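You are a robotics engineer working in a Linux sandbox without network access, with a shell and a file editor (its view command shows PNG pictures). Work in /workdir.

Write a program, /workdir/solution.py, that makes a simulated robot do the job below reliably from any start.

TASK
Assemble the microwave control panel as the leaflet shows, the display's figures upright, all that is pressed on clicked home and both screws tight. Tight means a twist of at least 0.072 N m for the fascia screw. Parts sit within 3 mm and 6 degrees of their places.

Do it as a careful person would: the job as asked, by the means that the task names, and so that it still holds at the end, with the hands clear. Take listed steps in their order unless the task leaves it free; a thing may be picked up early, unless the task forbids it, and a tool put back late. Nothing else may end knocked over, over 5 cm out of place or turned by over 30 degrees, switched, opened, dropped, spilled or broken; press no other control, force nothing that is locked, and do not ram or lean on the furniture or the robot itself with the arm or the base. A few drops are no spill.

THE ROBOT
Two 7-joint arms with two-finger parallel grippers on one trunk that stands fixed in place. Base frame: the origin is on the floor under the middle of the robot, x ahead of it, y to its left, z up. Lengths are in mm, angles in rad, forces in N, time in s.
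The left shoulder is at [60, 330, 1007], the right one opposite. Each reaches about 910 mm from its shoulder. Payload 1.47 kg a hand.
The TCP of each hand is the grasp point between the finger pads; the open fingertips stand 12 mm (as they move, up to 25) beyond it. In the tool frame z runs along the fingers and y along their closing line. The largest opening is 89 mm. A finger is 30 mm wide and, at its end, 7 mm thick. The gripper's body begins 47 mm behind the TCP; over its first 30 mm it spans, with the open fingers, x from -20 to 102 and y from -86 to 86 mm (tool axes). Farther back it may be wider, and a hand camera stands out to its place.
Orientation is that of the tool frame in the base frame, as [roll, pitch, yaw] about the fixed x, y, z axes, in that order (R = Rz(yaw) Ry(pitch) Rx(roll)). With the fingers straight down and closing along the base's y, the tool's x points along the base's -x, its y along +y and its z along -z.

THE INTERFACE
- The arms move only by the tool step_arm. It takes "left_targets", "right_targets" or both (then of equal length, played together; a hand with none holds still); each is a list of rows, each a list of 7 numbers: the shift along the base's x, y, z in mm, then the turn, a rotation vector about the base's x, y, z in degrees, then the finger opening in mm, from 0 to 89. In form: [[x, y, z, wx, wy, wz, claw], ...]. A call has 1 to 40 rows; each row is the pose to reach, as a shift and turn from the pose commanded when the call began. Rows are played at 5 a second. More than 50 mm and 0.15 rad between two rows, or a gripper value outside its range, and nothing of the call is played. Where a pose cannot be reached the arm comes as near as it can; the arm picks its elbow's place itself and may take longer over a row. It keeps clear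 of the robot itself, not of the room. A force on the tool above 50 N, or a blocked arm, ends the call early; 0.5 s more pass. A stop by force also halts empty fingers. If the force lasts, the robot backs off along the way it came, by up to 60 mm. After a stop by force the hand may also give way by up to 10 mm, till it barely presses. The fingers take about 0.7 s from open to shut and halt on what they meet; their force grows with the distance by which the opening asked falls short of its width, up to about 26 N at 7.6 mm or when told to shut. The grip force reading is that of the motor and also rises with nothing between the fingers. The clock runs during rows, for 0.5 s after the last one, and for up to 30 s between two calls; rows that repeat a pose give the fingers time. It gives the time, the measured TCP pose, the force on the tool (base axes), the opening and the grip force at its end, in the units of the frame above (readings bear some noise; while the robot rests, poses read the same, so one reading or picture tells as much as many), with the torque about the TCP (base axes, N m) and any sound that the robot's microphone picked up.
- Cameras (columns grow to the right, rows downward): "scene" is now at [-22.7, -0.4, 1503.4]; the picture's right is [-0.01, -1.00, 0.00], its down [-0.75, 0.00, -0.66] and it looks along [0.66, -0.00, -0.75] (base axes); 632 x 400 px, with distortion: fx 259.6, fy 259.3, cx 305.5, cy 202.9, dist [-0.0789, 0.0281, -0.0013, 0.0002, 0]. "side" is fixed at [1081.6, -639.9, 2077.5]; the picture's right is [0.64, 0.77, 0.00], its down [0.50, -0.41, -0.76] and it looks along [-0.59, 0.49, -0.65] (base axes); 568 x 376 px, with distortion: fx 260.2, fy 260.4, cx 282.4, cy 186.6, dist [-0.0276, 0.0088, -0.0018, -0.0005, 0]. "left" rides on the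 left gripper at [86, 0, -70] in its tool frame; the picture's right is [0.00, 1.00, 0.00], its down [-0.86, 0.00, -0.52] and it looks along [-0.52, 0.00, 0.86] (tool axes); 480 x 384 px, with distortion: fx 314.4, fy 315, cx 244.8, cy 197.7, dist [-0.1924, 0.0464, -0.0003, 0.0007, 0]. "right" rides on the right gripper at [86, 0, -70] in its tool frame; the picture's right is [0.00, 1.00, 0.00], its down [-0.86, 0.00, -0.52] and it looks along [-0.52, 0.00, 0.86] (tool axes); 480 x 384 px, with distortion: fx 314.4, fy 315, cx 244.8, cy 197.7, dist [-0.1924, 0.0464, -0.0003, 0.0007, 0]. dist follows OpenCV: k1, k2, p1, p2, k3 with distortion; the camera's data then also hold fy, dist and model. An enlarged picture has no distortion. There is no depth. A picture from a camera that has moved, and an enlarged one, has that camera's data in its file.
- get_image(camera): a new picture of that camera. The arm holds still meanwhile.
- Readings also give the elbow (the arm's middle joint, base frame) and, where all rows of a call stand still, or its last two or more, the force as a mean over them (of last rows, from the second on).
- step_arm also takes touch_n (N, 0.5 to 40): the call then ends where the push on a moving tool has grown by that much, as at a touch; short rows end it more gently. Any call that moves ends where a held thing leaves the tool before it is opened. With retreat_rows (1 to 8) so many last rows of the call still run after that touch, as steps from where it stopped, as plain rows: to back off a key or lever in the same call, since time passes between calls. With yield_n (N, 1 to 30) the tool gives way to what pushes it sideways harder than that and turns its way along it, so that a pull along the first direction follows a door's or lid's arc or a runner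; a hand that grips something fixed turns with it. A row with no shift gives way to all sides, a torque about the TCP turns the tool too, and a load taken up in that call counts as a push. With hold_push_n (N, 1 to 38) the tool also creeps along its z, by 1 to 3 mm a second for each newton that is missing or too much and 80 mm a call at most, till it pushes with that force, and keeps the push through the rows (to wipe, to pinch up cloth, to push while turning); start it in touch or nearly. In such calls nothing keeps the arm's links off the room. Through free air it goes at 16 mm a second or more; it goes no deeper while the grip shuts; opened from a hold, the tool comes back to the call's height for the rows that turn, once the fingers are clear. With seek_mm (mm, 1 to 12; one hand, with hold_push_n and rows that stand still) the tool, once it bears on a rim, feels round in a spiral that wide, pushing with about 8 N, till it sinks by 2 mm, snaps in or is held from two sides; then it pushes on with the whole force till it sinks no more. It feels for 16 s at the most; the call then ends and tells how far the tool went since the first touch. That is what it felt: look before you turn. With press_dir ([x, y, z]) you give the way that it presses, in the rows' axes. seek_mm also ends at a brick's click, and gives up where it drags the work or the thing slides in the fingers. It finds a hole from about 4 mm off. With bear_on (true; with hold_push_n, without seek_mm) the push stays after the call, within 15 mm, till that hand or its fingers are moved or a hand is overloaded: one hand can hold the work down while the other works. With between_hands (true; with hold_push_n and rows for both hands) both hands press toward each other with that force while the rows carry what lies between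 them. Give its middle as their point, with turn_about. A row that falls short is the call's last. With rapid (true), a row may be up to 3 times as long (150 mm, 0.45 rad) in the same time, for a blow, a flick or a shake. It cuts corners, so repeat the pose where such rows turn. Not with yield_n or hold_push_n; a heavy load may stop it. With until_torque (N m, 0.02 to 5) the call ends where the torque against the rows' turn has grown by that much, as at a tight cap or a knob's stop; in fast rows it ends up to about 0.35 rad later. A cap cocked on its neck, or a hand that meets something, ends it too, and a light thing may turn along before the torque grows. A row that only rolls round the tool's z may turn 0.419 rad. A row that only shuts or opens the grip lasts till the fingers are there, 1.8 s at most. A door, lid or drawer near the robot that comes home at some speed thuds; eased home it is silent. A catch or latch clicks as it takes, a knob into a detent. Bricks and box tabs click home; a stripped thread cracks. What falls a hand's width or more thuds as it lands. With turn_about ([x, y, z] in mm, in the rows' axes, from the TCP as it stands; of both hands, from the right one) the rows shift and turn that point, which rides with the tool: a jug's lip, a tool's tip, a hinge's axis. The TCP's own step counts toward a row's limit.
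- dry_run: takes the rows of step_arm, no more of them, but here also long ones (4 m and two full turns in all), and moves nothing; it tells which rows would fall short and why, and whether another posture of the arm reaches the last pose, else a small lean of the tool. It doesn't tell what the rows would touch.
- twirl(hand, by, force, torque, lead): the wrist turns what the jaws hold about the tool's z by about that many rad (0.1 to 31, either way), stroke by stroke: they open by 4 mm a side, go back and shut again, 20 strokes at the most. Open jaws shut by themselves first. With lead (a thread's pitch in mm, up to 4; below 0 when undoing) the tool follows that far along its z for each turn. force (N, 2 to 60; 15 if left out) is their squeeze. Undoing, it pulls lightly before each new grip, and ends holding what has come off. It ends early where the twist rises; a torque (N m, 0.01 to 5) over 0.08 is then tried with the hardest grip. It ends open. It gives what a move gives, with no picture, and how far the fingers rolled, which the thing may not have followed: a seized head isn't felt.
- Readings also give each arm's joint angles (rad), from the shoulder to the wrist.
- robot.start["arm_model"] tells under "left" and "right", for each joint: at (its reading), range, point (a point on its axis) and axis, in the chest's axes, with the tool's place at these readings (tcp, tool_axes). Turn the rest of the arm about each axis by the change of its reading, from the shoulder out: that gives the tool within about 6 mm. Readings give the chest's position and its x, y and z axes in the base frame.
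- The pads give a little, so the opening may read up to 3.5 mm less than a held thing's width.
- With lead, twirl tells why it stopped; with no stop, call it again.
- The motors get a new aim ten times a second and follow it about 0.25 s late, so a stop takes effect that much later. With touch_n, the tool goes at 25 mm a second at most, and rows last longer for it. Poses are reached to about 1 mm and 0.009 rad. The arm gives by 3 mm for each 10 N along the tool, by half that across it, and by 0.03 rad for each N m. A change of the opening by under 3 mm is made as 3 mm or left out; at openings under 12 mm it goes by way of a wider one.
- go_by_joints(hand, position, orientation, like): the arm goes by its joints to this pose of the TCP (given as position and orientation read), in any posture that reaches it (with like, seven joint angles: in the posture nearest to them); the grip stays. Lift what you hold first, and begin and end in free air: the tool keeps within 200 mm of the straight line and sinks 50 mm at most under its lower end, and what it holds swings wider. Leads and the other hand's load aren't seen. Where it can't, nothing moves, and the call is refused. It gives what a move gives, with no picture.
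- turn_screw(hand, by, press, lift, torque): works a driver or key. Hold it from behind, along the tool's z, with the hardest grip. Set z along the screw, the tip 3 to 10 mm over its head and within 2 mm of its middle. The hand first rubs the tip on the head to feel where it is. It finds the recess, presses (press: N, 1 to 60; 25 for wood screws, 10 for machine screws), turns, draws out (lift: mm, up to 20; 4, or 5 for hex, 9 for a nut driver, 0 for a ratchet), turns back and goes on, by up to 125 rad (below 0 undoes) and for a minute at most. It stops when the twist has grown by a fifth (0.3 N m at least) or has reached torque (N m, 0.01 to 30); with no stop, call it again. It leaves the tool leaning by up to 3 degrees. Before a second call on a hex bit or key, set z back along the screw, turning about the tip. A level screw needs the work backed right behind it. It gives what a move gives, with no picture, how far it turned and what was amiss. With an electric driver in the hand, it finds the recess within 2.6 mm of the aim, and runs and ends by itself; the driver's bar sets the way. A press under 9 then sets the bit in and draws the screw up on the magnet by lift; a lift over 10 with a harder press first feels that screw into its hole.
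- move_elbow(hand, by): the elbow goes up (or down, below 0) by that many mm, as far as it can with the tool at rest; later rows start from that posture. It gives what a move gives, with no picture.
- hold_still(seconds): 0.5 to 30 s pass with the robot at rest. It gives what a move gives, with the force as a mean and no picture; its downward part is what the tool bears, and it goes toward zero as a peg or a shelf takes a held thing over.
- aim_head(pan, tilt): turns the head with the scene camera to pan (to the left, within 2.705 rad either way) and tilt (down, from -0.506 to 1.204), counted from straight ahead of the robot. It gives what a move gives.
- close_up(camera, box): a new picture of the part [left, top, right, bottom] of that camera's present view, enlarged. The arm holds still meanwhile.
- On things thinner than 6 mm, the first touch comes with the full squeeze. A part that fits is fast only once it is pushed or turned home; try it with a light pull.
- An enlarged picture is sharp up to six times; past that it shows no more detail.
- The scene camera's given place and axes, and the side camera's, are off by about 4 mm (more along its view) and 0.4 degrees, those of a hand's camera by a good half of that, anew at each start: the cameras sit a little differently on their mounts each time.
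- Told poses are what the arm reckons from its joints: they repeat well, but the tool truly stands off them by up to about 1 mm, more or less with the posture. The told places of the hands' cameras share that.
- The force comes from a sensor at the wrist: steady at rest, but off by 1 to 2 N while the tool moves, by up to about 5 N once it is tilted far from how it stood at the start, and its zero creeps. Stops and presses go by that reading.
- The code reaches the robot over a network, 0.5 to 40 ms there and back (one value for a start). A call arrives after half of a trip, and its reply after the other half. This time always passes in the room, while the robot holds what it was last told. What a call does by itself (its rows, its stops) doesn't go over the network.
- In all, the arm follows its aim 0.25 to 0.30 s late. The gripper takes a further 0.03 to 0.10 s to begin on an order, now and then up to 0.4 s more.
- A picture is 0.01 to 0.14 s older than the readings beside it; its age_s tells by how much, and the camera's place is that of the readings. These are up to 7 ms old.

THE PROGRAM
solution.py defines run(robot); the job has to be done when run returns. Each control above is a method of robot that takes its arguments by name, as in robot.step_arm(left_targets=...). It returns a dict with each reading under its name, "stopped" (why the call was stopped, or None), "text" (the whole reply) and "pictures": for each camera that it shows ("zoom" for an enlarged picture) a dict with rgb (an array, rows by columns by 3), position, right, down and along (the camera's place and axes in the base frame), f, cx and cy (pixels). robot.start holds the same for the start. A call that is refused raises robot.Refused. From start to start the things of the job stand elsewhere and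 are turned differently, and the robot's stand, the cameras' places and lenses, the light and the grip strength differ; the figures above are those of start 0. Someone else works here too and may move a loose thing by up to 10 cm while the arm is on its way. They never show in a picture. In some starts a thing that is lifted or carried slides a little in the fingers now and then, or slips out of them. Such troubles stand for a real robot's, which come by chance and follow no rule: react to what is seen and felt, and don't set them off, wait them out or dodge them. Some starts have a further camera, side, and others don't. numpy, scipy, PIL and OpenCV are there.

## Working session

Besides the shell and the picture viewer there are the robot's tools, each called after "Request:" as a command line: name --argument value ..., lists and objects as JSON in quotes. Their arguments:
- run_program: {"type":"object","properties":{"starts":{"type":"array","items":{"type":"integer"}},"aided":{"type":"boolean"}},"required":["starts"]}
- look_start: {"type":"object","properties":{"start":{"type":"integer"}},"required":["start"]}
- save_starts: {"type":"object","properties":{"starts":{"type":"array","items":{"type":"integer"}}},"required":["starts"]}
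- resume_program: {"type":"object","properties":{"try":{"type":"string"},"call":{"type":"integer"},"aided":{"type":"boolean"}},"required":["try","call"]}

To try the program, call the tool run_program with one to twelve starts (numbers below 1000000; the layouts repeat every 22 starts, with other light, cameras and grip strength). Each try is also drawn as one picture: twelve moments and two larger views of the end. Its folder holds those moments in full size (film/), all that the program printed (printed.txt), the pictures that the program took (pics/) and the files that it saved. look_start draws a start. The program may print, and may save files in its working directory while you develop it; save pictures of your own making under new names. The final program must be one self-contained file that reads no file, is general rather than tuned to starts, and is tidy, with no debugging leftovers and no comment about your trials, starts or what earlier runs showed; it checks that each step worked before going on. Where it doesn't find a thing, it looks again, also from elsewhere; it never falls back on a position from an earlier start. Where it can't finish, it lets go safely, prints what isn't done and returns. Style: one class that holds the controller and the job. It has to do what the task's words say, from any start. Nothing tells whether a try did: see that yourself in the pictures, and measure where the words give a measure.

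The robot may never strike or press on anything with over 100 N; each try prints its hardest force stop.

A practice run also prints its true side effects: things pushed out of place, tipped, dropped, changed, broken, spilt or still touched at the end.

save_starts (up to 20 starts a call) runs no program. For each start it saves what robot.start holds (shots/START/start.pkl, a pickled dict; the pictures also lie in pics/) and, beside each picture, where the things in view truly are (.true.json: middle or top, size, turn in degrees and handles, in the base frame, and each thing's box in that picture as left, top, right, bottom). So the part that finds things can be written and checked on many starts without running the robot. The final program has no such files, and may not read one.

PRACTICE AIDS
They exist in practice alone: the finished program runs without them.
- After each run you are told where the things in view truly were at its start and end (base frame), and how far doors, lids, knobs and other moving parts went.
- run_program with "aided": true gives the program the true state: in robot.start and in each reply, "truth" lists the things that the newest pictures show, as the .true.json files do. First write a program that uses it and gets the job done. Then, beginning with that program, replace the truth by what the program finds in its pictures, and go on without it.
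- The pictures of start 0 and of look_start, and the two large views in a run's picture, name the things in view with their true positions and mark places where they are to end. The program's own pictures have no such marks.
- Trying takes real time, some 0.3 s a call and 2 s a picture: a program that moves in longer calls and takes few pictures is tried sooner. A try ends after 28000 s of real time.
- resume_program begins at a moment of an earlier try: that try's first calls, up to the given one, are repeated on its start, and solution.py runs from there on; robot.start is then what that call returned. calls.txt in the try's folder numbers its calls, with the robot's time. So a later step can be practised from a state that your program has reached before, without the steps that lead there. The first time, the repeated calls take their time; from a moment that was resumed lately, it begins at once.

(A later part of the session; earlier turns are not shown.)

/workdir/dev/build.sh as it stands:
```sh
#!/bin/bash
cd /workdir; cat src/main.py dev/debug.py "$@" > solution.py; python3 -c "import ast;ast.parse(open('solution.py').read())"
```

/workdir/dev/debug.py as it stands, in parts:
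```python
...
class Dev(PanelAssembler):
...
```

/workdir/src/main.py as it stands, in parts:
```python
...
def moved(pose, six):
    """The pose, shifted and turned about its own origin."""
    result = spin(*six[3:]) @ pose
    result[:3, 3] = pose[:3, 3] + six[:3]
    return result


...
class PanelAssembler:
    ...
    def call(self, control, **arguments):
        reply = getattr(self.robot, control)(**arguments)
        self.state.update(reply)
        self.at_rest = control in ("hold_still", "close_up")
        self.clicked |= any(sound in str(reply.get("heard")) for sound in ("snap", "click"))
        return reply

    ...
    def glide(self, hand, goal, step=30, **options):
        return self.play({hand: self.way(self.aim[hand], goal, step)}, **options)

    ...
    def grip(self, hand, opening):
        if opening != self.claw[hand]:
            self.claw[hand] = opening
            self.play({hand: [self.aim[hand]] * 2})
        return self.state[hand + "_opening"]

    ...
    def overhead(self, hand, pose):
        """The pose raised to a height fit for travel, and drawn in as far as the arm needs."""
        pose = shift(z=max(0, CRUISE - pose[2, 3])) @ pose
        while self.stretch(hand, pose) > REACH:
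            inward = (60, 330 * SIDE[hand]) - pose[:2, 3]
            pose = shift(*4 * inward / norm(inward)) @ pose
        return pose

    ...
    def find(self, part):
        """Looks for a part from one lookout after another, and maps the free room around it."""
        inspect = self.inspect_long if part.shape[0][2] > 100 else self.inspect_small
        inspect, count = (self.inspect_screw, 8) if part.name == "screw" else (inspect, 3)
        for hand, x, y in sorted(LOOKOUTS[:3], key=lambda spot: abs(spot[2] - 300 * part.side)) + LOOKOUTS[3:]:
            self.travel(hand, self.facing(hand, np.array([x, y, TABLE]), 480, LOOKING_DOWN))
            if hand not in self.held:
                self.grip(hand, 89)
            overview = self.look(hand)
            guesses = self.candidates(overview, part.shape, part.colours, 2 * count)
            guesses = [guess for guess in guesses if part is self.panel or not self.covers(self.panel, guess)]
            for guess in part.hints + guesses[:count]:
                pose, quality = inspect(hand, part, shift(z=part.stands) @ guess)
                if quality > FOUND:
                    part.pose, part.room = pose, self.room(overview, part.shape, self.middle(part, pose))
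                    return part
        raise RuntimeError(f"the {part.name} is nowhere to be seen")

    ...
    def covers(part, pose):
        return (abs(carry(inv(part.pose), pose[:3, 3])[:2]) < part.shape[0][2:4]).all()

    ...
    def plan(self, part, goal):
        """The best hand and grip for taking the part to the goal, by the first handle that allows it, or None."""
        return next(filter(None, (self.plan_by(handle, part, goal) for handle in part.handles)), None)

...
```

Request:
resume_program --try "080_start37" --call 69 --aided true

```text
start 37: the program ran to its end; ended at 248 s after 115 calls; force stops 0; side effects: none; picture: runs/087_start37/film.png
truly, at the start (base frame, mm): panel housing middle [608.0, 29.0, 759.0], turned -103.0 degrees; panel circuit board middle [758.0, 6.0, 768.0], turned -90.0 degrees; panel fascia middle [847.0, 67.0, 755.0], turned -85.0 degrees; display module middle [588.0, 342.0, 751.0], turned -109.0 degrees; plug-in relay middle [704.0, 245.0, 748.0], turned -79.0 degrees; plug-in relay middle [699.0, 355.0, 748.0], turned -59.0 degrees; buzzer middle [756.0, 369.0, 747.0], turned -115.0 degrees; blue panel button middle [568.0, -221.0, 746.0], turned -93.0 degrees; yellow panel button middle [603.0, -206.0, 746.0], turned -67.0 degrees; white panel button middle [517.0, -199.0, 746.0], turned -83.0 degrees; red panel button middle [640.0, -188.0, 746.0], turned -109.0 degrees; green panel button middle [528.0, -253.0, 746.0], turned -128.0 degrees; panel knob middle [755.0, 225.0, 748.0], turned -75.0 degrees; panel knob middle [821.0, 315.0, 748.0], turned -86.0 degrees; fascia screw middle [734.0, -199.0, 757.0], turned -116.0 degrees; fascia screw middle [718.0, -231.0, 757.0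], turned -116.0 degrees
truly, at the end (base frame, mm): panel housing middle [608.0, 30.0, 759.0], turned -103.0 degrees; panel circuit board middle [608.0, 30.0, 774.0], turned -103.0 degrees; panel fascia middle [847.0, 67.0, 755.0], turned -85.0 degrees; display module middle [624.0, 98.0, 770.0], turned -103.0 degrees; plug-in relay middle [704.0, 245.0, 748.0], turned -79.0 degrees; plug-in relay middle [699.0, 355.0, 748.0], turned -59.0 degrees; buzzer middle [756.0, 369.0, 747.0], turned -115.0 degrees; blue panel button middle [568.0, -221.0, 746.0], turned -93.0 degrees; yellow panel button middle [603.0, -206.0, 746.0], turned -67.0 degrees; white panel button middle [517.0, -199.0, 746.0], turned -83.0 degrees; red panel button middle [640.0, -188.0, 746.0], turned -109.0 degrees; green panel button middle [528.0, -253.0, 746.0], turned -128.0 degrees; panel knob middle [755.0, 225.0, 748.0], turned -75.0 degrees; panel knob middle [821.0, 315.0, 748.0], turned -86.0 degrees; fascia screw middle [734.0, -199.0, 757.0], turned -116.0 degrees; fascia screw middle [718.0, -231.0, 757.0], turned -116.0 degrees
```

```bash
cd /workdir; grep -v "inspect_long\|calibrate q" runs/087_start37/log.txt | cut -c1-200 | sed -n 6,26p
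cat > dev/dropboard.py <<'E'
import os
STOP = 2
def run(robot):
    d = Dev(robot); n = len(os.listdir('/tmp/drop')); open(f'/tmp/drop/{n}', 'w')
    dx, dy, dz, yaw = CASES[n % len(CASES)]
    pick = d.pick
    def once(part, plan):
        pick(part, plan); h = plan.hand; d.pick = pick
        d.glide(h, moved(d.aim[h], [0, 0, max(0, dz - 45), 0, 0, 0])); d.glide(h, moved(d.aim[h], [dx, dy, min(0, dz - 45), 0, 0, yaw]))
        d.grip(h, 60); d.call('hold_still', seconds=1); d.glide(h, d.overhead(h, d.aim[h])); d.grip(h, 0)
        print('dropped', dx, dy, dz, yaw); raise RuntimeError('dropped')
    d.pick = once
    try: d.run()
    except SystemExit: pass
CASES = [(-25, 0, 30, 0), (-55, 10, 45, 5), (0, 0, 110, 0), (-40, 0, 110, 25), (-90, 0, 110, 40), (-120, 0, 110, 60), (30, 0, 45, 0), (-15, 0, 110, 10)]
E
rm -rf /tmp/drop; mkdir /tmp/drop; dev/build.sh dev/dropboard.py
```

```text
  46  147.5 STEP 2 lay the board in
  52  152.1   find board [792.6 11.0 748.7]@-88.6 TRUE panel circuit board [797.0 9.0 764.0]@-89.0 tilt 16 z [740.0, 788.0]
  52  152.1   plan left tilt 36 grip [-16.7 -22.0 39.7]@75.0 twist 10/-1
  59  173.7     m028 locate q=0.76 [792.8 10.2 748.8]@-88.5 d [0.2 -0.7 0.1 0.0 0.2 0.1]
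  59  173.7     m029 locate q=0.76 [792.8 10.2 748.8]@-88.5 d [0.2 -0.7 2.6 0.0 0.2 0.1]
  59  173.7     m030 locate q=0.76 [792.8 10.2 748.8]@-88.5 d [0.2 -0.7 -2.4 0.0 0.2 0.1]
  59  173.7     m031 locate q=0.77 [792.7 10.5 748.9]@-88.6 d [-0.1 0.3 0.1 -0.0 -0.0 -0.0]
  61  179.3   grip 4.9 26.3
  63  180.4     m032 measure_held q=0.86 [792.7 10.6 748.7]@-88.6 d [-0.1 0.4 -0.0 -0.0 0.3 -0.1] [0.86]
  63  180.4   measure_held [792.7 10.6 748.7]@-88.6 tilt 16.6 TRUE panel circuit board [797.0 9.0 764.0]@-89.0 tilt 16 z [740.0, 788.0]
  73  189.4     m033 locate q=0.92 [608.1 30.4 741.1]@-103.3 d [-0.5 -0.1 0.3 0.0 0.0 -0.0]
  73  189.4     m034 locate q=0.66 [607.5 28.4 739.0]@-103.3 d [-1.0 -2.1 0.7 0.0 0.0 -0.0]
  73  189.4     m035 locate q=0.58 [608.3 31.5 742.3]@-103.3 d [-0.2 1.0 -1.1 0.0 0.0 -0.0]
  73  189.4     m036 locate q=0.92 [608.1 30.3 741.1]@-103.3 d [0.0 -0.1 0.0 0.0 0.0 0.0]
  74  189.4     m037 measure_held q=0.84 [597.2 36.9 859.3]@-103.7 d [0.1 0.1 -0.1 0.0 -0.1 0.1] [0.84, 0.84, 0.81, 0.57, 0.53]
  74  189.4   measure_held [597.2 36.9 859.3]@-103.7 tilt 17.6 TRUE panel circuit board [602.0 33.0 875.0]@-104.0 tilt 18 z [840.0, 910.0]
  76  199.2   lower err [0.2 -0.2 0.4 0.1 0.1 -0.1] F [0.0 0.1 0.3]
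  77  201.8   push 4 err [-0.1 0.0 0.4 -0.1 -0.1 -0.2] F [0.7 -0.6 2.9]
  79  204.5 CHECKPOINT real 110
  79  204.5 STEP 3 click a display on
  85  211.5     m038 lying q=0.87 [585.7 344.2 740.0]@-109.1 d [-2.3 0.2 0.0 0.0 0.0 0.9]
```

Request:
run_program --starts '[0,1,2,3,4,11,12,13]' --aided true

```text
start 0: the program ran to its end; ended at 151 s after 110 calls; force stops 0; side effects: none; picture: runs/088_start0/film.png
truly, at the start (base frame, mm): panel housing middle [608.0, 13.0, 759.0], turned -72.0 degrees; panel circuit board middle [741.0, 29.0, 768.0], turned -89.0 degrees; panel fascia middle [818.0, 6.0, 755.0], turned -93.0 degrees; display module middle [625.0, 312.0, 751.0], turned -60.0 degrees; plug-in relay middle [672.0, 218.0, 748.0], turned -90.0 degrees; plug-in relay middle [593.0, 395.0, 748.0], turned -120.0 degrees; buzzer middle [641.0, 413.0, 747.0], turned -75.0 degrees; blue panel button middle [744.0, -180.0, 746.0], turned -92.0 degrees; yellow panel button middle [567.0, -229.0, 746.0], turned -113.0 degrees; white panel button middle [641.0, -315.0, 746.0], turned -109.0 degrees; red panel button middle [698.0, -195.0, 746.0], turned -86.0 degrees; green panel button middle [557.0, -271.0, 746.0], turned -89.0 degrees; panel knob middle [688.0, 324.0, 748.0], turned -73.0 degrees; panel knob middle [762.0, 415.0, 748.0], turned -73.0 degrees; fascia screw middle [720.0, -250.0, 757.0], turned -116.0 degrees
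truly, at the end (base frame, mm): panel housing middle [608.0, 13.0, 759.0], turned -72.0 degrees; panel circuit board middle [607.0, 13.0, 774.0], turned -72.0 degrees; panel fascia middle [818.0, 6.0, 755.0], turned -93.0 degrees; display module middle [625.0, 312.0, 751.0], turned -60.0 degrees; plug-in relay middle [672.0, 218.0, 748.0], turned -90.0 degrees; plug-in relay middle [593.0, 395.0, 748.0], turned -120.0 degrees; buzzer middle [641.0, 413.0, 747.0], turned -75.0 degrees; blue panel button middle [744.0, -180.0, 746.0], turned -92.0 degrees; yellow panel button middle [567.0, -229.0, 746.0], turned -113.0 degrees; red panel button middle [698.0, -195.0, 746.0], turned -86.0 degrees; green panel button middle [557.0, -271.0, 746.0], turned -89.0 degrees; panel knob middle [688.0, 324.0, 748.0], turned -73.0 degrees; panel knob middle [762.0, 415.0, 748.0], turned -73.0 degrees; fascia screw middle [720.0, -250.0, 757.0], turned -116.0 degrees; board rest middle [741.0, 29.0, 745.0], turned -89.0 degrees; fascia screw block middle [712.0, -266.0, 748.0], turned -116.0 degrees
dropped -15 0 110 10
Try 1 to lay the board in failed: dropped.

start 1: the program ran to its end; ended at 146 s after 110 calls; force stops 0; side effects: none; picture: runs/088_start1/film.png
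truly, at the start (base frame, mm): panel housing middle [643.0, 70.0, 759.0], turned -85.0 degrees; panel circuit board middle [740.0, 50.0, 768.0], turned -90.0 degrees; panel fascia middle [822.0, 78.0, 755.0], turned -94.0 degrees; display module middle [610.0, 300.0, 751.0], turned -63.0 degrees; plug-in relay middle [678.0, 282.0, 748.0], turned -82.0 degrees; plug-in relay middle [628.0, 366.0, 748.0], turned -71.0 degrees; buzzer middle [603.0, 447.0, 747.0], turned -50.0 degrees; blue panel button middle [741.0, -251.0, 746.0], turned -63.0 degrees; yellow panel button middle [564.0, -164.0, 746.0], turned -86.0 degrees; white panel button middle [602.0, -272.0, 746.0], turned -88.0 degrees; red panel button middle [707.0, -153.0, 746.0], turned -95.0 degrees; green panel button middle [719.0, -193.0, 746.0], turned -88.0 degrees; panel knob middle [719.0, 332.0, 748.0], turned -116.0 degrees; panel knob middle [774.0, 387.0, 748.0], turned -104.0 degrees; fascia screw middle [772.0, -192.0, 757.0], turned -98.0 degrees; purple screwdriver middle [615.0, -378.0, 755.0], turned 14.0 degrees
truly, at the end (base frame, mm): panel housing middle [643.0, 70.0, 759.0], turned -85.0 degrees; panel circuit board middle [643.0, 70.0, 774.0], turned -84.0 degrees; panel fascia middle [822.0, 78.0, 755.0], turned -94.0 degrees; display module middle [610.0, 300.0, 751.0], turned -63.0 degrees; plug-in relay middle [678.0, 282.0, 748.0], turned -82.0 degrees; plug-in relay middle [628.0, 366.0, 748.0], turned -71.0 degrees; buzzer middle [603.0, 447.0, 747.0], turned -50.0 degrees; blue panel button middle [741.0, -251.0, 746.0], turned -63.0 degrees; yellow panel button middle [564.0, -164.0, 746.0], turned -86.0 degrees; red panel button middle [707.0, -153.0, 746.0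], turned -95.0 degrees; green panel button middle [719.0, -193.0, 746.0], turned -88.0 degrees; panel knob middle [719.0, 332.0, 748.0], turned -116.0 degrees; panel knob middle [774.0, 387.0, 748.0], turned -104.0 degrees; fascia screw middle [772.0, -192.0, 757.0], turned -98.0 degrees; board rest middle [740.0, 50.0, 745.0], turned -90.0 degrees; fascia screw block middle [774.0, -174.0, 748.0], turned -98.0 degrees
dropped 0 0 110 0
Try 1 to lay the board in failed: dropped.

start 2: the program ran to its end; ended at 147 s after 110 calls; force stops 0; side effects: none; picture: runs/088_start2/film.png
truly, at the start (base frame, mm): panel housing middle [600.0, 32.0, 759.0], turned -97.0 degrees; panel circuit board middle [718.0, 21.0, 768.0], turned -87.0 degrees; panel fascia middle [824.0, -54.0, 755.0], turned -93.0 degrees; display module middle [612.0, 343.0, 751.0], turned -100.0 degrees; plug-in relay middle [732.0, 205.0, 748.0], turned -79.0 degrees; plug-in relay middle [568.0, 387.0, 748.0], turned -124.0 degrees; buzzer middle [678.0, 403.0, 747.0], turned -108.0 degrees; blue panel button middle [549.0, -196.0, 746.0], turned -95.0 degrees; yellow panel button middle [611.0, -200.0, 746.0], turned -116.0 degrees; white panel button middle [664.0, -299.0, 746.0], turned -104.0 degrees; red panel button middle [653.0, -212.0, 746.0], turned -93.0 degrees; green panel button middle [592.0, -274.0, 746.0], turned -109.0 degrees; panel knob middle [676.0, 345.0, 748.0], turned -118.0 degrees; panel knob middle [744.0, 299.0, 748.0], turned -100.0 degrees; fascia screw middle [704.0, -194.0, 757.0], turned -75.0 degrees; fascia screw middle [713.0, -229.0, 757.0], turned -75.0 degrees
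truly, at the end (base frame, mm): panel housing middle [600.0, 32.0, 759.0], turned -97.0 degrees; panel circuit board middle [600.0, 32.0, 774.0], turned -97.0 degrees; panel fascia middle [824.0, -54.0, 755.0], turned -93.0 degrees; display module middle [612.0, 343.0, 751.0], turned -100.0 degrees; plug-in relay middle [732.0, 205.0, 748.0], turned -79.0 degrees; plug-in relay middle [568.0, 387.0, 748.0], turned -124.0 degrees; buzzer middle [678.0, 403.0, 747.0], turned -108.0 degrees; blue panel button middle [549.0, -196.0, 746.0], turned -95.0 degrees; yellow panel button middle [611.0, -200.0, 746.0], turned -116.0 degrees; white panel button middle [664.0, -299.0, 746.0], turned -104.0 degrees; red panel button middle [653.0, -212.0, 746.0], turned -93.0 degrees; green panel button middle [592.0, -274.0, 746.0], turned -109.0 degrees; panel knob middle [676.0, 345.0, 748.0], turned -118.0 degrees; panel knob middle [744.0, 299.0, 748.0], turned -100.0 degrees; fascia screw middle [704.0, -194.0, 757.0], turned -75.0 degrees; fascia screw middle [713.0, -229.0, 757.0], turned -75.0 degrees
dropped -55 10 45 5
Try 1 to lay the board in failed: dropped.

start 3: the program ran to its end; ended at 150 s after 110 calls; force stops 0; side effects: none; picture: runs/088_start3/film.png
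truly, at the start (base frame, mm): panel housing middle [611.0, 50.0, 759.0], turned -90.0 degrees; panel circuit board middle [749.0, 17.0, 768.0], turned -89.0 degrees; panel fascia middle [832.0, -16.0, 755.0], turned -86.0 degrees; display module middle [643.0, 307.0, 751.0], turned -116.0 degrees; plug-in relay middle [783.0, 197.0, 748.0], turned -71.0 degrees; plug-in relay middle [633.0, 391.0, 748.0], turned -59.0 degrees; buzzer middle [715.0, 407.0, 747.0], turned -118.0 degrees; blue panel button middle [575.0, -203.0, 746.0], turned -80.0 degrees; yellow panel button middle [542.0, -155.0, 746.0], turned -72.0 degrees; white panel button middle [525.0, -214.0, 746.0], turned -115.0 degrees; red panel button middle [693.0, -98.0, 746.0], turned -67.0 degrees; green panel button middle [559.0, -250.0, 746.0], turned -73.0 degrees; panel knob middle [730.0, 234.0, 748.0], turned -76.0 degrees; panel knob middle [858.0, 368.0, 748.0], turned -123.0 degrees; fascia screw middle [734.0, -177.0, 757.0], turned -82.0 degrees; fascia screw middle [738.0, -212.0, 757.0], turned -82.0 degrees
truly, at the end (base frame, mm): panel housing middle [611.0, 50.0, 759.0], turned -90.0 degrees; panel circuit board middle [611.0, 51.0, 774.0], turned -90.0 degrees; panel fascia middle [832.0, -16.0, 755.0], turned -86.0 degrees; display module middle [643.0, 307.0, 751.0], turned -116.0 degrees; plug-in relay middle [783.0, 197.0, 748.0], turned -71.0 degrees; plug-in relay middle [633.0, 391.0, 748.0], turned -59.0 degrees; buzzer middle [715.0, 407.0, 747.0], turned -118.0 degrees; blue panel button middle [575.0, -203.0, 746.0], turned -80.0 degrees; yellow panel button middle [542.0, -155.0, 746.0], turned -72.0 degrees; white panel button middle [525.0, -214.0, 746.0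], turned -115.0 degrees; red panel button middle [693.0, -98.0, 746.0], turned -67.0 degrees; panel knob middle [730.0, 234.0, 748.0], turned -76.0 degrees; panel knob middle [858.0, 368.0, 748.0], turned -123.0 degrees; fascia screw middle [734.0, -177.0, 757.0], turned -82.0 degrees; fascia screw middle [738.0, -212.0, 757.0], turned -82.0 degrees; board rest middle [749.0, 17.0, 745.0], turned -88.0 degrees
dropped 30 0 45 0
Try 1 to lay the board in failed: dropped.

start 4: the program ran to its end; ended at 455 s after 288 calls; force stops 0; side effects: none; picture: runs/088_start4/film.png
truly, at the start (base frame, mm): panel housing middle [598.0, 49.0, 759.0], turned -85.0 degrees; panel circuit board middle [707.0, 88.0, 768.0], turned -91.0 degrees; panel fascia middle [830.0, 46.0, 755.0], turned -89.0 degrees; display module middle [606.0, 310.0, 751.0], turned -68.0 degrees; plug-in relay middle [680.0, 269.0, 748.0], turned -100.0 degrees; plug-in relay middle [787.0, 247.0, 748.0], turned -101.0 degrees; buzzer middle [725.0, 401.0, 747.0], turned -118.0 degrees; blue panel button middle [756.0, -140.0, 746.0], turned -100.0 degrees; yellow panel button middle [524.0, -90.0, 746.0], turned -91.0 degrees; white panel button middle [618.0, -206.0, 746.0], turned -123.0 degrees; red panel button middle [622.0, -162.0, 746.0], turned -118.0 degrees; green panel button middle [565.0, -277.0, 746.0], turned -99.0 degrees; panel knob middle [901.0, 199.0, 748.0], turned -100.0 degrees; panel knob middle [646.0, 376.0, 748.0], turned -67.0 degrees; fascia screw middle [730.0, -211.0, 757.0], turned -103.0 degrees; fascia screw middle [722.0, -246.0, 757.0], turned -103.0 degrees
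truly, at the end (base frame, mm): panel housing middle [598.0, 49.0, 759.0], turned -85.0 degrees; panel circuit board middle [601.0, 84.0, 772.0], turned -21.0 degrees; panel fascia middle [830.0, 46.0, 755.0], turned -89.0 degrees; display module middle [606.0, 310.0, 751.0], turned -68.0 degrees; plug-in relay middle [680.0, 269.0, 748.0], turned -100.0 degrees; plug-in relay middle [787.0, 247.0, 748.0], turned -101.0 degrees; buzzer middle [725.0, 401.0, 747.0], turned -118.0 degrees; blue panel button middle [756.0, -140.0, 746.0], turned -100.0 degrees; yellow panel button middle [524.0, -90.0, 746.0], turned -91.0 degrees; white panel button middle [618.0, -206.0, 746.0], turned -123.0 degrees; red panel button middle [622.0, -162.0, 746.0], turned -118.0 degrees; green panel button middle [565.0, -277.0, 746.0], turned -99.0 degrees; panel knob middle [901.0, 199.0, 748.0], turned -100.0 degrees; panel knob middle [646.0, 376.0, 748.0], turned -67.0 degrees; fascia screw middle [730.0, -211.0, 757.0], turned -103.0 degrees; fascia screw middle [722.0, -246.0, 757.0], turned -103.0 degrees
dropped -120 0 110 60
Try 1 to lay the board in failed: dropped.
Try 2 to lay the board in failed: the board is nowhere to be seen.
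Try 3 to lay the board in failed: the board is nowhere to be seen.
Try 4 to lay the board in failed: the board is nowhere to be seen.
Try 5 to lay the board in failed: the board is nowhere to be seen.
Try 6 to lay the board in failed: the board is nowhere to be seen.
Not done: lay the board in, click a display on, click a buzzer on, click a relay on, click a relay on, fit the fascia, set the left screw in, set the right screw in, tighten the left screw, tighten the right screw, read the buttons' colours, click button 1 on, click button 2 on, click button 3 on, click button 4 on, click button 5 on, click knob 1 on, click knob 2 on.

start 11: the program ran to its end; ended at 177 s after 135 calls; force stops 0; side effects: none; picture: runs/088_start11/film.png
truly, at the start (base frame, mm): panel housing middle [632.0, 78.0, 759.0], turned -94.0 degrees; panel circuit board middle [731.0, 55.0, 768.0], turned -88.0 degrees; panel fascia middle [855.0, 30.0, 755.0], turned -100.0 degrees; display module middle [544.0, 259.0, 751.0], turned -74.0 degrees; plug-in relay middle [727.0, 315.0, 748.0], turned -116.0 degrees; plug-in relay middle [640.0, 287.0, 748.0], turned -115.0 degrees; buzzer middle [605.0, 410.0, 747.0], turned -124.0 degrees; blue panel button middle [607.0, -140.0, 746.0], turned -60.0 degrees; yellow panel button middle [551.0, -61.0, 746.0], turned -61.0 degrees; white panel button middle [668.0, -306.0, 746.0], turned -112.0 degrees; red panel button middle [557.0, -150.0, 746.0], turned -80.0 degrees; green panel button middle [650.0, -238.0, 746.0], turned -115.0 degrees; panel knob middle [801.0, 313.0, 748.0], turned -94.0 degrees; panel knob middle [749.0, 364.0, 748.0], turned -101.0 degrees; fascia screw middle [715.0, -230.0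, 757.0], turned -85.0 degrees
truly, at the end (base frame, mm): panel housing middle [632.0, 78.0, 759.0], turned -94.0 degrees; panel circuit board middle [632.0, 78.0, 774.0], turned -94.0 degrees; panel fascia middle [855.0, 30.0, 755.0], turned -100.0 degrees; display module middle [544.0, 259.0, 751.0], turned -74.0 degrees; plug-in relay middle [727.0, 315.0, 748.0], turned -116.0 degrees; plug-in relay middle [640.0, 287.0, 748.0], turned -115.0 degrees; buzzer middle [605.0, 410.0, 747.0], turned -124.0 degrees; blue panel button middle [607.0, -140.0, 746.0], turned -60.0 degrees; yellow panel button middle [551.0, -61.0, 746.0], turned -61.0 degrees; red panel button middle [557.0, -150.0, 746.0], turned -80.0 degrees; green panel button middle [650.0, -238.0, 746.0], turned -115.0 degrees; panel knob middle [801.0, 313.0, 748.0], turned -94.0 degrees; panel knob middle [749.0, 364.0, 748.0], turned -101.0 degrees; fascia screw middle [715.0, -230.0, 757.0], turned -85.0 degrees; board rest middle [731.0, 55.0, 745.0], turned -88.0 degrees; purple screwdriver middle [661.0, -371.0, 755.0], turned -13.0 degrees
dropped -25 0 30 0
Try 1 to lay the board in failed: dropped.
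Try 2 to lay the board in failed: the part slipped out of the fingers.

start 12: the program ran to its end; ended at 147 s after 109 calls; force stops 0; side effects: none; picture: runs/088_start12/film.png
truly, at the start (base frame, mm): panel housing middle [637.0, 59.0, 759.0], turned -93.0 degrees; panel circuit board middle [747.0, 68.0, 768.0], turned -87.0 degrees; panel fascia middle [862.0, 84.0, 755.0], turned -87.0 degrees; display module middle [607.0, 334.0, 751.0], turned -103.0 degrees; plug-in relay middle [562.0, 171.0, 748.0], turned -68.0 degrees; plug-in relay middle [643.0, 275.0, 748.0], turned -62.0 degrees; buzzer middle [763.0, 308.0, 747.0], turned -76.0 degrees; blue panel button middle [691.0, -273.0, 746.0], turned -99.0 degrees; yellow panel button middle [539.0, -201.0, 746.0], turned -60.0 degrees; white panel button middle [552.0, -258.0, 746.0], turned -102.0 degrees; red panel button middle [665.0, -206.0, 746.0], turned -90.0 degrees; green panel button middle [624.0, -157.0, 746.0], turned -123.0 degrees; panel knob middle [726.0, 262.0, 748.0], turned -74.0 degrees; panel knob middle [781.0, 375.0, 748.0], turned -109.0 degrees; board rest middle [747.0, 68.0, 745.0], turned -87.0 degrees
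truly, at the end (base frame, mm): panel housing middle [637.0, 59.0, 759.0], turned -93.0 degrees; panel circuit board middle [637.0, 59.0, 774.0], turned -93.0 degrees; panel fascia middle [862.0, 84.0, 755.0], turned -87.0 degrees; display module middle [607.0, 334.0, 751.0], turned -103.0 degrees; plug-in relay middle [561.0, 171.0, 748.0], turned -68.0 degrees; plug-in relay middle [643.0, 275.0, 748.0], turned -62.0 degrees; buzzer middle [763.0, 308.0, 747.0], turned -76.0 degrees; white panel button middle [552.0, -258.0, 746.0], turned -102.0 degrees; green panel button middle [624.0, -157.0, 746.0], turned -123.0 degrees; panel knob middle [726.0, 262.0, 748.0], turned -74.0 degrees; panel knob middle [781.0, 375.0, 748.0], turned -109.0 degrees; board rest middle [747.0, 68.0, 745.0], turned -87.0 degrees; fascia screw block middle [748.0, -182.0, 748.0], turned -68.0 degrees; leaflet middle [1030.0, -37.0, 873.0], turned -91.0 degrees; purple screwdriver middle [843.0, -314.0, 755.0], turned -16.0 degrees
dropped -90 0 110 40
Try 1 to lay the board in failed: dropped.

start 13: the program ran to its end; ended at 146 s after 110 calls; force stops 0; side effects: none; picture: runs/088_start13/film.png
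truly, at the start (base frame, mm): panel housing middle [620.0, 48.0, 759.0], turned -96.0 degrees; panel circuit board middle [732.0, 14.0, 768.0], turned -86.0 degrees; panel fascia middle [812.0, 47.0, 755.0], turned -91.0 degrees; display module middle [594.0, 326.0, 751.0], turned -102.0 degrees; plug-in relay middle [663.0, 261.0, 748.0], turned -88.0 degrees; plug-in relay middle [643.0, 380.0, 748.0], turned -112.0 degrees; buzzer middle [661.0, 438.0, 747.0], turned -124.0 degrees; blue panel button middle [526.0, -161.0, 746.0], turned -98.0 degrees; yellow panel button middle [620.0, -186.0, 746.0], turned -72.0 degrees; white panel button middle [580.0, -300.0, 746.0], turned -72.0 degrees; red panel button middle [532.0, -70.0, 746.0], turned -94.0 degrees; green panel button middle [661.0, -189.0, 746.0], turned -80.0 degrees; panel knob middle [706.0, 321.0, 748.0], turned -104.0 degrees; panel knob middle [800.0, 298.0, 748.0], turned -87.0 degrees; fascia screw middle [772.0, -177.0, 757.0], turned -123.0 degrees; fascia screw middle [753.0, -208.0, 757.0], turned -123.0 degrees
truly, at the end (base frame, mm): panel housing middle [620.0, 48.0, 759.0], turned -96.0 degrees; panel circuit board middle [620.0, 48.0, 774.0], turned -96.0 degrees; panel fascia middle [812.0, 47.0, 755.0], turned -91.0 degrees; display module middle [594.0, 326.0, 751.0], turned -102.0 degrees; plug-in relay middle [663.0, 261.0, 748.0], turned -88.0 degrees; plug-in relay middle [643.0, 380.0, 748.0], turned -112.0 degrees; buzzer middle [661.0, 438.0, 747.0], turned -124.0 degrees; blue panel button middle [526.0, -161.0, 746.0], turned -98.0 degrees; yellow panel button middle [620.0, -186.0, 746.0], turned -72.0 degrees; red panel button middle [532.0, -70.0, 746.0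], turned -94.0 degrees; green panel button middle [661.0, -189.0, 746.0], turned -80.0 degrees; panel knob middle [706.0, 321.0, 748.0], turned -104.0 degrees; panel knob middle [800.0, 298.0, 748.0], turned -87.0 degrees; fascia screw middle [753.0, -208.0, 757.0], turned -123.0 degrees; board rest middle [732.0, 14.0, 745.0], turned -86.0 degrees; fascia screw block middle [763.0, -192.0, 748.0], turned -123.0 degrees
dropped -40 0 110 25
Try 1 to lay the board in failed: dropped.
```

```bash
cd /workdir; python3 - <<'E'
p='src/main.py'
s=open(p).read()
old='''            guesses = [guess for guess in guesses if part is self.panel or not self.covers(self.panel, guess)]
'''
assert old in s
s=s.replace(old,'''            if part.name not in ("housing", "board"):
                guesses = [guess for guess in guesses if not self.covers(self.panel, guess)]
''')
open(p,'w').write(s)
E
for i in 0 1 2 3 11 12 13; do grep -h "find board\|plan \|push" runs/088_start$i/log.txt | tail -n +3 | cut -c1-170; done
sed -i 's/^CASES = .*/CASES = [(-120, 0, 110, 60), (-120, 0, 110, 5), (-100, 20, 110, 15), (-140, 0, 110, -30)]/' dev/dropboard.py; rm -rf /tmp/drop; mkdir /tmp/drop; dev/build.sh dev/dropboard.py
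```

```text
  83  100.2   find board [725.2 25.5 750.3]@-75.8 TRUE panel circuit board [726.0 25.0 768.0]@-76.0 tilt 0 z [750.0, 786.0]
  83  100.2   plan left tilt 8 grip [-12.1 9.0 34.2]@90.0 twist 38/47
 108  148.6   push 4 err [-0.1 -0.1 0.1 -0.1 -0.3 -0.0] F [1.1 0.0 1.8]
  83   96.6   find board [739.9 44.2 749.7]@-88.9 TRUE panel circuit board [740.0 43.0 768.0]@-89.0 tilt 0 z [750.0, 785.0]
  83   96.6   plan left tilt 8 grip [-12.1 9.0 34.2]@90.0 twist 23/28
 108  143.1   push 4 err [-0.1 0.4 -0.0 -0.0 0.0 0.1] F [-0.2 0.5 2.1]
  83   98.6   find board [659.3 30.8 755.7]@-81.2 TRUE panel circuit board [659.0 30.0 771.0]@-81.0 tilt 5 z [740.0, 801.0]
  83   98.6   plan left tilt 0 grip [-12.1 8.5 32.6]@90.0 twist 34/20
 108  143.9   push 4 err [-0.0 0.4 -0.2 -0.2 0.1 0.0] F [-0.3 -0.2 3.4]
  83  100.6   find board [753.3 20.3 751.3]@-76.7 TRUE panel circuit board [754.0 19.0 768.0]@-77.0 tilt 0 z [750.0, 785.0]
  83  100.6   plan left tilt 16 grip [-12.1 9.6 35.2]@90.0 twist 36/26
 108  147.2   push 4 err [-0.1 0.4 -0.3 -0.1 0.0 -0.0] F [-0.1 -0.5 3.9]
  83   96.9   find board [700.1 53.9 749.1]@-88.9 TRUE panel circuit board [695.0 54.0 765.0]@-89.0 tilt 19 z [740.0, 789.0]
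  83   96.9   plan left tilt 0 grip [-12.1 8.5 32.6]@90.0 twist 24/19
 108  130.2   find board [697.7 54.3 748.0]@-90.1 TRUE panel circuit board [693.0 54.0 765.0]@-90.0 tilt 16 z [740.0, 789.0]
 108  130.2   plan left tilt 0 grip [-12.1 8.5 32.6]@90.0 twist 22/19
 133  173.6   push 4 err [0.0 0.0 0.6 -0.1 0.1 -0.0] F [-0.1 0.9 2.4]
  82   98.9   find board [668.6 66.8 755.4]@-42.2 TRUE panel circuit board [670.0 68.0 773.0]@-42.0 tilt 4 z [749.0, 797.0]
  82   98.9   plan left tilt 0 grip [-12.1 8.5 32.6]@90.0 twist 70/21
 107  145.1   push 4 err [0.1 -0.1 -0.2 0.1 0.1 0.2] F [-0.1 0.7 2.0]
  83   97.1   find board [701.7 13.8 761.7]@-60.2 TRUE panel circuit board [700.0 13.0 781.0]@-61.0 tilt 4 z [756.0, 806.0]
  83   97.1   plan left tilt 0 grip [-12.1 8.5 32.6]@90.0 twist 55/19
 108  143.5   push 4 err [0.1 -0.4 -0.2 -0.1 0.2 -0.1] F [0.2 0.2 3.3]
```

Request:
run_program --starts '[4,14,15,16]' --aided true

```text
start 4: the program ran to its end; ended at 343 s after 200 calls; force stops 0; side effects: none; picture: runs/089_start4/film.png
truly, at the start (base frame, mm): panel housing middle [598.0, 49.0, 759.0], turned -85.0 degrees; panel circuit board middle [707.0, 88.0, 768.0], turned -91.0 degrees; panel fascia middle [830.0, 46.0, 755.0], turned -89.0 degrees; display module middle [606.0, 310.0, 751.0], turned -68.0 degrees; plug-in relay middle [680.0, 269.0, 748.0], turned -100.0 degrees; plug-in relay middle [787.0, 247.0, 748.0], turned -101.0 degrees; buzzer middle [725.0, 401.0, 747.0], turned -118.0 degrees; blue panel button middle [756.0, -140.0, 746.0], turned -100.0 degrees; yellow panel button middle [524.0, -90.0, 746.0], turned -91.0 degrees; white panel button middle [618.0, -206.0, 746.0], turned -123.0 degrees; red panel button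 middle [622.0, -162.0, 746.0], turned -118.0 degrees; green panel button middle [565.0, -277.0, 746.0], turned -99.0 degrees; panel knob middle [901.0, 199.0, 748.0], turned -100.0 degrees; panel knob middle [646.0, 376.0, 748.0], turned -67.0 degrees; fascia screw middle [730.0, -211.0, 757.0], turned -103.0 degrees; fascia screw middle [722.0, -246.0, 757.0], turned -103.0 degrees
truly, at the end (base frame, mm): panel housing middle [626.0, 28.0, 759.0], turned -64.0 degrees; panel circuit board middle [611.0, 23.0, 776.0], turned 119.0 degrees; panel fascia middle [830.0, 46.0, 755.0], turned -89.0 degrees; display module middle [606.0, 310.0, 751.0], turned -68.0 degrees; plug-in relay middle [680.0, 269.0, 748.0], turned -100.0 degrees; plug-in relay middle [787.0, 247.0, 748.0], turned -101.0 degrees; buzzer middle [725.0, 401.0, 747.0], turned -118.0 degrees; blue panel button middle [756.0, -140.0, 746.0], turned -100.0 degrees; yellow panel button middle [524.0, -90.0, 746.0], turned -91.0 degrees; white panel button middle [618.0, -206.0, 746.0], turned -123.0 degrees; red panel button middle [622.0, -162.0, 746.0], turned -118.0 degrees; green panel button middle [565.0, -277.0, 746.0], turned -99.0 degrees; panel knob middle [901.0, 199.0, 748.0], turned -100.0 degrees; panel knob middle [646.0, 376.0, 748.0], turned -67.0 degrees; fascia screw middle [730.0, -211.0, 757.0], turned -103.0 degrees; fascia screw middle [722.0, -246.0, 757.0], turned -103.0 degrees
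dropped -100 20 110 15
Try 1 to lay the board in failed: dropped.
Try 2 to lay the board in failed: it is not where it was seen.
Try 3 to lay the board in failed: it is not where it was seen.
Try 4 to lay the board in failed: the right arm stopped on its way: stopped (right hand): the held thing left the tool; the commanded pose is now the measured one.

start 14: the program ran to its end; ended at 357 s after 219 calls; force stops 0; side effects: none; picture: runs/089_start14/film.png
truly, at the start (base frame, mm): panel housing middle [606.0, 15.0, 759.0], turned -100.0 degrees; panel circuit board middle [730.0, -7.0, 768.0], turned -97.0 degrees; panel fascia middle [827.0, -21.0, 755.0], turned -95.0 degrees; display module middle [537.0, 283.0, 751.0], turned -121.0 degrees; plug-in relay middle [770.0, 232.0, 748.0], turned -87.0 degrees; plug-in relay middle [623.0, 338.0, 748.0], turned -66.0 degrees; buzzer middle [676.0, 359.0, 747.0], turned -125.0 degrees; blue panel button middle [554.0, -218.0, 746.0], turned -95.0 degrees; yellow panel button middle [624.0, -202.0, 746.0], turned -95.0 degrees; white panel button middle [568.0, -287.0, 746.0], turned -68.0 degrees; red panel button middle [696.0, -216.0, 746.0], turned -85.0 degrees; green panel button middle [653.0, -242.0, 746.0], turned -72.0 degrees; panel knob middle [730.0, 227.0, 748.0], turned -96.0 degrees; panel knob middle [662.0, 232.0, 748.0], turned -66.0 degrees; fascia screw middle [750.0, -192.0, 757.0], turned -90.0 degrees; fascia screw middle [750.0, -228.0, 757.0], turned -90.0 degrees
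truly, at the end (base frame, mm): panel housing middle [606.0, 15.0, 759.0], turned -100.0 degrees; panel circuit board middle [590.0, -3.0, 774.0], turned -127.0 degrees; panel fascia middle [827.0, -21.0, 755.0], turned -95.0 degrees; display module middle [537.0, 283.0, 751.0], turned -121.0 degrees; plug-in relay middle [770.0, 232.0, 748.0], turned -87.0 degrees; plug-in relay middle [623.0, 338.0, 748.0], turned -66.0 degrees; buzzer middle [676.0, 359.0, 747.0], turned -125.0 degrees; blue panel button middle [554.0, -218.0, 746.0], turned -95.0 degrees; yellow panel button middle [624.0, -202.0, 746.0], turned -95.0 degrees; red panel button middle [696.0, -216.0, 746.0], turned -85.0 degrees; green panel button middle [653.0, -242.0, 746.0], turned -72.0 degrees; panel knob middle [730.0, 227.0, 748.0], turned -96.0 degrees; panel knob middle [662.0, 232.0, 748.0], turned -66.0 degrees; fascia screw middle [750.0, -192.0, 757.0], turned -90.0 degrees; fascia screw middle [750.0, -228.0, 757.0], turned -90.0 degrees
dropped -140 0 110 -30
Try 1 to lay the board in failed: dropped.
Try 2 to lay the board in failed: the fingers met something over the board.
Try 3 to lay the board in failed: the fingers met something over the board.
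Try 4 to lay the board in failed: the fingers met something over the board.
Try 5 to lay the board in failed: the fingers met something over the board.
Try 6 to lay the board in failed: the fingers met something over the board.
Not done: lay the board in, click a display on, click a buzzer on, click a relay on, click a relay on, fit the fascia, set the left screw in, set the right screw in, tighten the left screw, tighten the right screw, read the buttons' colours, click button 1 on, click button 2 on, click button 3 on, click button 4 on, click button 5 on, click knob 1 on, click knob 2 on.

start 15: the program ran to its end; ended at 156 s after 110 calls; force stops 0; side effects: none; picture: runs/089_start15/film.png
truly, at the start (base frame, mm): panel housing middle [608.0, 29.0, 759.0], turned -103.0 degrees; panel circuit board middle [758.0, 6.0, 768.0], turned -90.0 degrees; panel fascia middle [847.0, 67.0, 755.0], turned -85.0 degrees; display module middle [588.0, 342.0, 751.0], turned -109.0 degrees; plug-in relay middle [704.0, 245.0, 748.0], turned -79.0 degrees; plug-in relay middle [699.0, 355.0, 748.0], turned -59.0 degrees; buzzer middle [756.0, 369.0, 747.0], turned -115.0 degrees; blue panel button middle [568.0, -221.0, 746.0], turned -93.0 degrees; yellow panel button middle [603.0, -206.0, 746.0], turned -67.0 degrees; white panel button middle [517.0, -199.0, 746.0], turned -83.0 degrees; red panel button middle [640.0, -188.0, 746.0], turned -109.0 degrees; green panel button middle [528.0, -253.0, 746.0], turned -128.0 degrees; panel knob middle [755.0, 225.0, 748.0], turned -75.0 degrees; panel knob middle [821.0, 315.0, 748.0], turned -86.0 degrees; fascia screw middle [734.0, -199.0, 757.0], turned -116.0 degrees; fascia screw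 middle [718.0, -231.0, 757.0], turned -116.0 degrees
truly, at the end (base frame, mm): panel housing middle [608.0, 29.0, 759.0], turned -103.0 degrees; panel circuit board middle [608.0, 29.0, 774.0], turned -103.0 degrees; panel fascia middle [847.0, 67.0, 755.0], turned -85.0 degrees; display module middle [588.0, 342.0, 751.0], turned -109.0 degrees; plug-in relay middle [704.0, 245.0, 748.0], turned -79.0 degrees; plug-in relay middle [699.0, 355.0, 748.0], turned -59.0 degrees; buzzer middle [756.0, 369.0, 747.0], turned -115.0 degrees; blue panel button middle [568.0, -221.0, 746.0], turned -93.0 degrees; yellow panel button middle [603.0, -206.0, 746.0], turned -67.0 degrees; white panel button middle [517.0, -199.0, 746.0], turned -83.0 degrees; red panel button middle [640.0, -188.0, 746.0], turned -109.0 degrees; green panel button middle [528.0, -253.0, 746.0], turned -128.0 degrees; panel knob middle [755.0, 225.0, 748.0], turned -75.0 degrees; panel knob middle [821.0, 315.0, 748.0], turned -86.0 degrees; fascia screw middle [734.0, -199.0, 757.0], turned -116.0 degrees; fascia screw middle [718.0, -231.0, 757.0], turned -116.0 degrees
dropped -120 0 110 5
Try 1 to lay the board in failed: dropped.

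start 16: the program ran to its end; ended at 167 s after 118 calls; force stops 0; side effects: none; picture: runs/089_start16/film.png
truly, at the start (base frame, mm): panel housing middle [605.0, 22.0, 759.0], turned -98.0 degrees; panel circuit board middle [720.0, 94.0, 768.0], turned -90.0 degrees; panel fascia middle [823.0, -22.0, 755.0], turned -87.0 degrees; display module middle [605.0, 311.0, 751.0], turned -105.0 degrees; plug-in relay middle [776.0, 247.0, 748.0], turned -79.0 degrees; plug-in relay middle [716.0, 330.0, 748.0], turned -97.0 degrees; buzzer middle [723.0, 417.0, 747.0], turned -73.0 degrees; blue panel button middle [778.0, -245.0, 746.0], turned -107.0 degrees; yellow panel button middle [521.0, -108.0, 746.0], turned -74.0 degrees; white panel button middle [665.0, -329.0, 746.0], turned -114.0 degrees; red panel button middle [568.0, -196.0, 746.0], turned -101.0 degrees; green panel button middle [524.0, -193.0, 746.0], turned -111.0 degrees; panel knob middle [648.0, 238.0, 748.0], turned -101.0 degrees; panel knob middle [813.0, 379.0, 748.0], turned -82.0 degrees; fascia screw middle [739.0, -149.0, 757.0], turned -117.0 degrees; fascia screw middle [723.0, -181.0, 757.0], turned -117.0 degrees
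truly, at the end (base frame, mm): panel housing middle [605.0, 22.0, 759.0], turned -98.0 degrees; panel circuit board middle [605.0, 22.0, 774.0], turned -98.0 degrees; panel fascia middle [823.0, -22.0, 755.0], turned -87.0 degrees; display module middle [605.0, 311.0, 751.0], turned -105.0 degrees; plug-in relay middle [776.0, 247.0, 748.0], turned -79.0 degrees; plug-in relay middle [716.0, 330.0, 748.0], turned -97.0 degrees; buzzer middle [723.0, 417.0, 747.0], turned -73.0 degrees; blue panel button middle [778.0, -245.0, 746.0], turned -107.0 degrees; yellow panel button middle [521.0, -108.0, 746.0], turned -74.0 degrees; red panel button middle [568.0, -196.0, 746.0], turned -101.0 degrees; green panel button middle [524.0, -193.0, 746.0], turned -111.0 degrees; panel knob middle [648.0, 238.0, 748.0], turned -101.0 degrees; panel knob middle [813.0, 379.0, 748.0], turned -82.0 degrees; fascia screw middle [739.0, -149.0, 757.0], turned -117.0 degrees; fascia screw middle [723.0, -181.0, 757.0], turned -117.0 degrees; board rest middle [720.0, 94.0, 745.0], turned -90.0 degrees
dropped -120 0 110 60
Try 1 to lay the board in failed: dropped.
```

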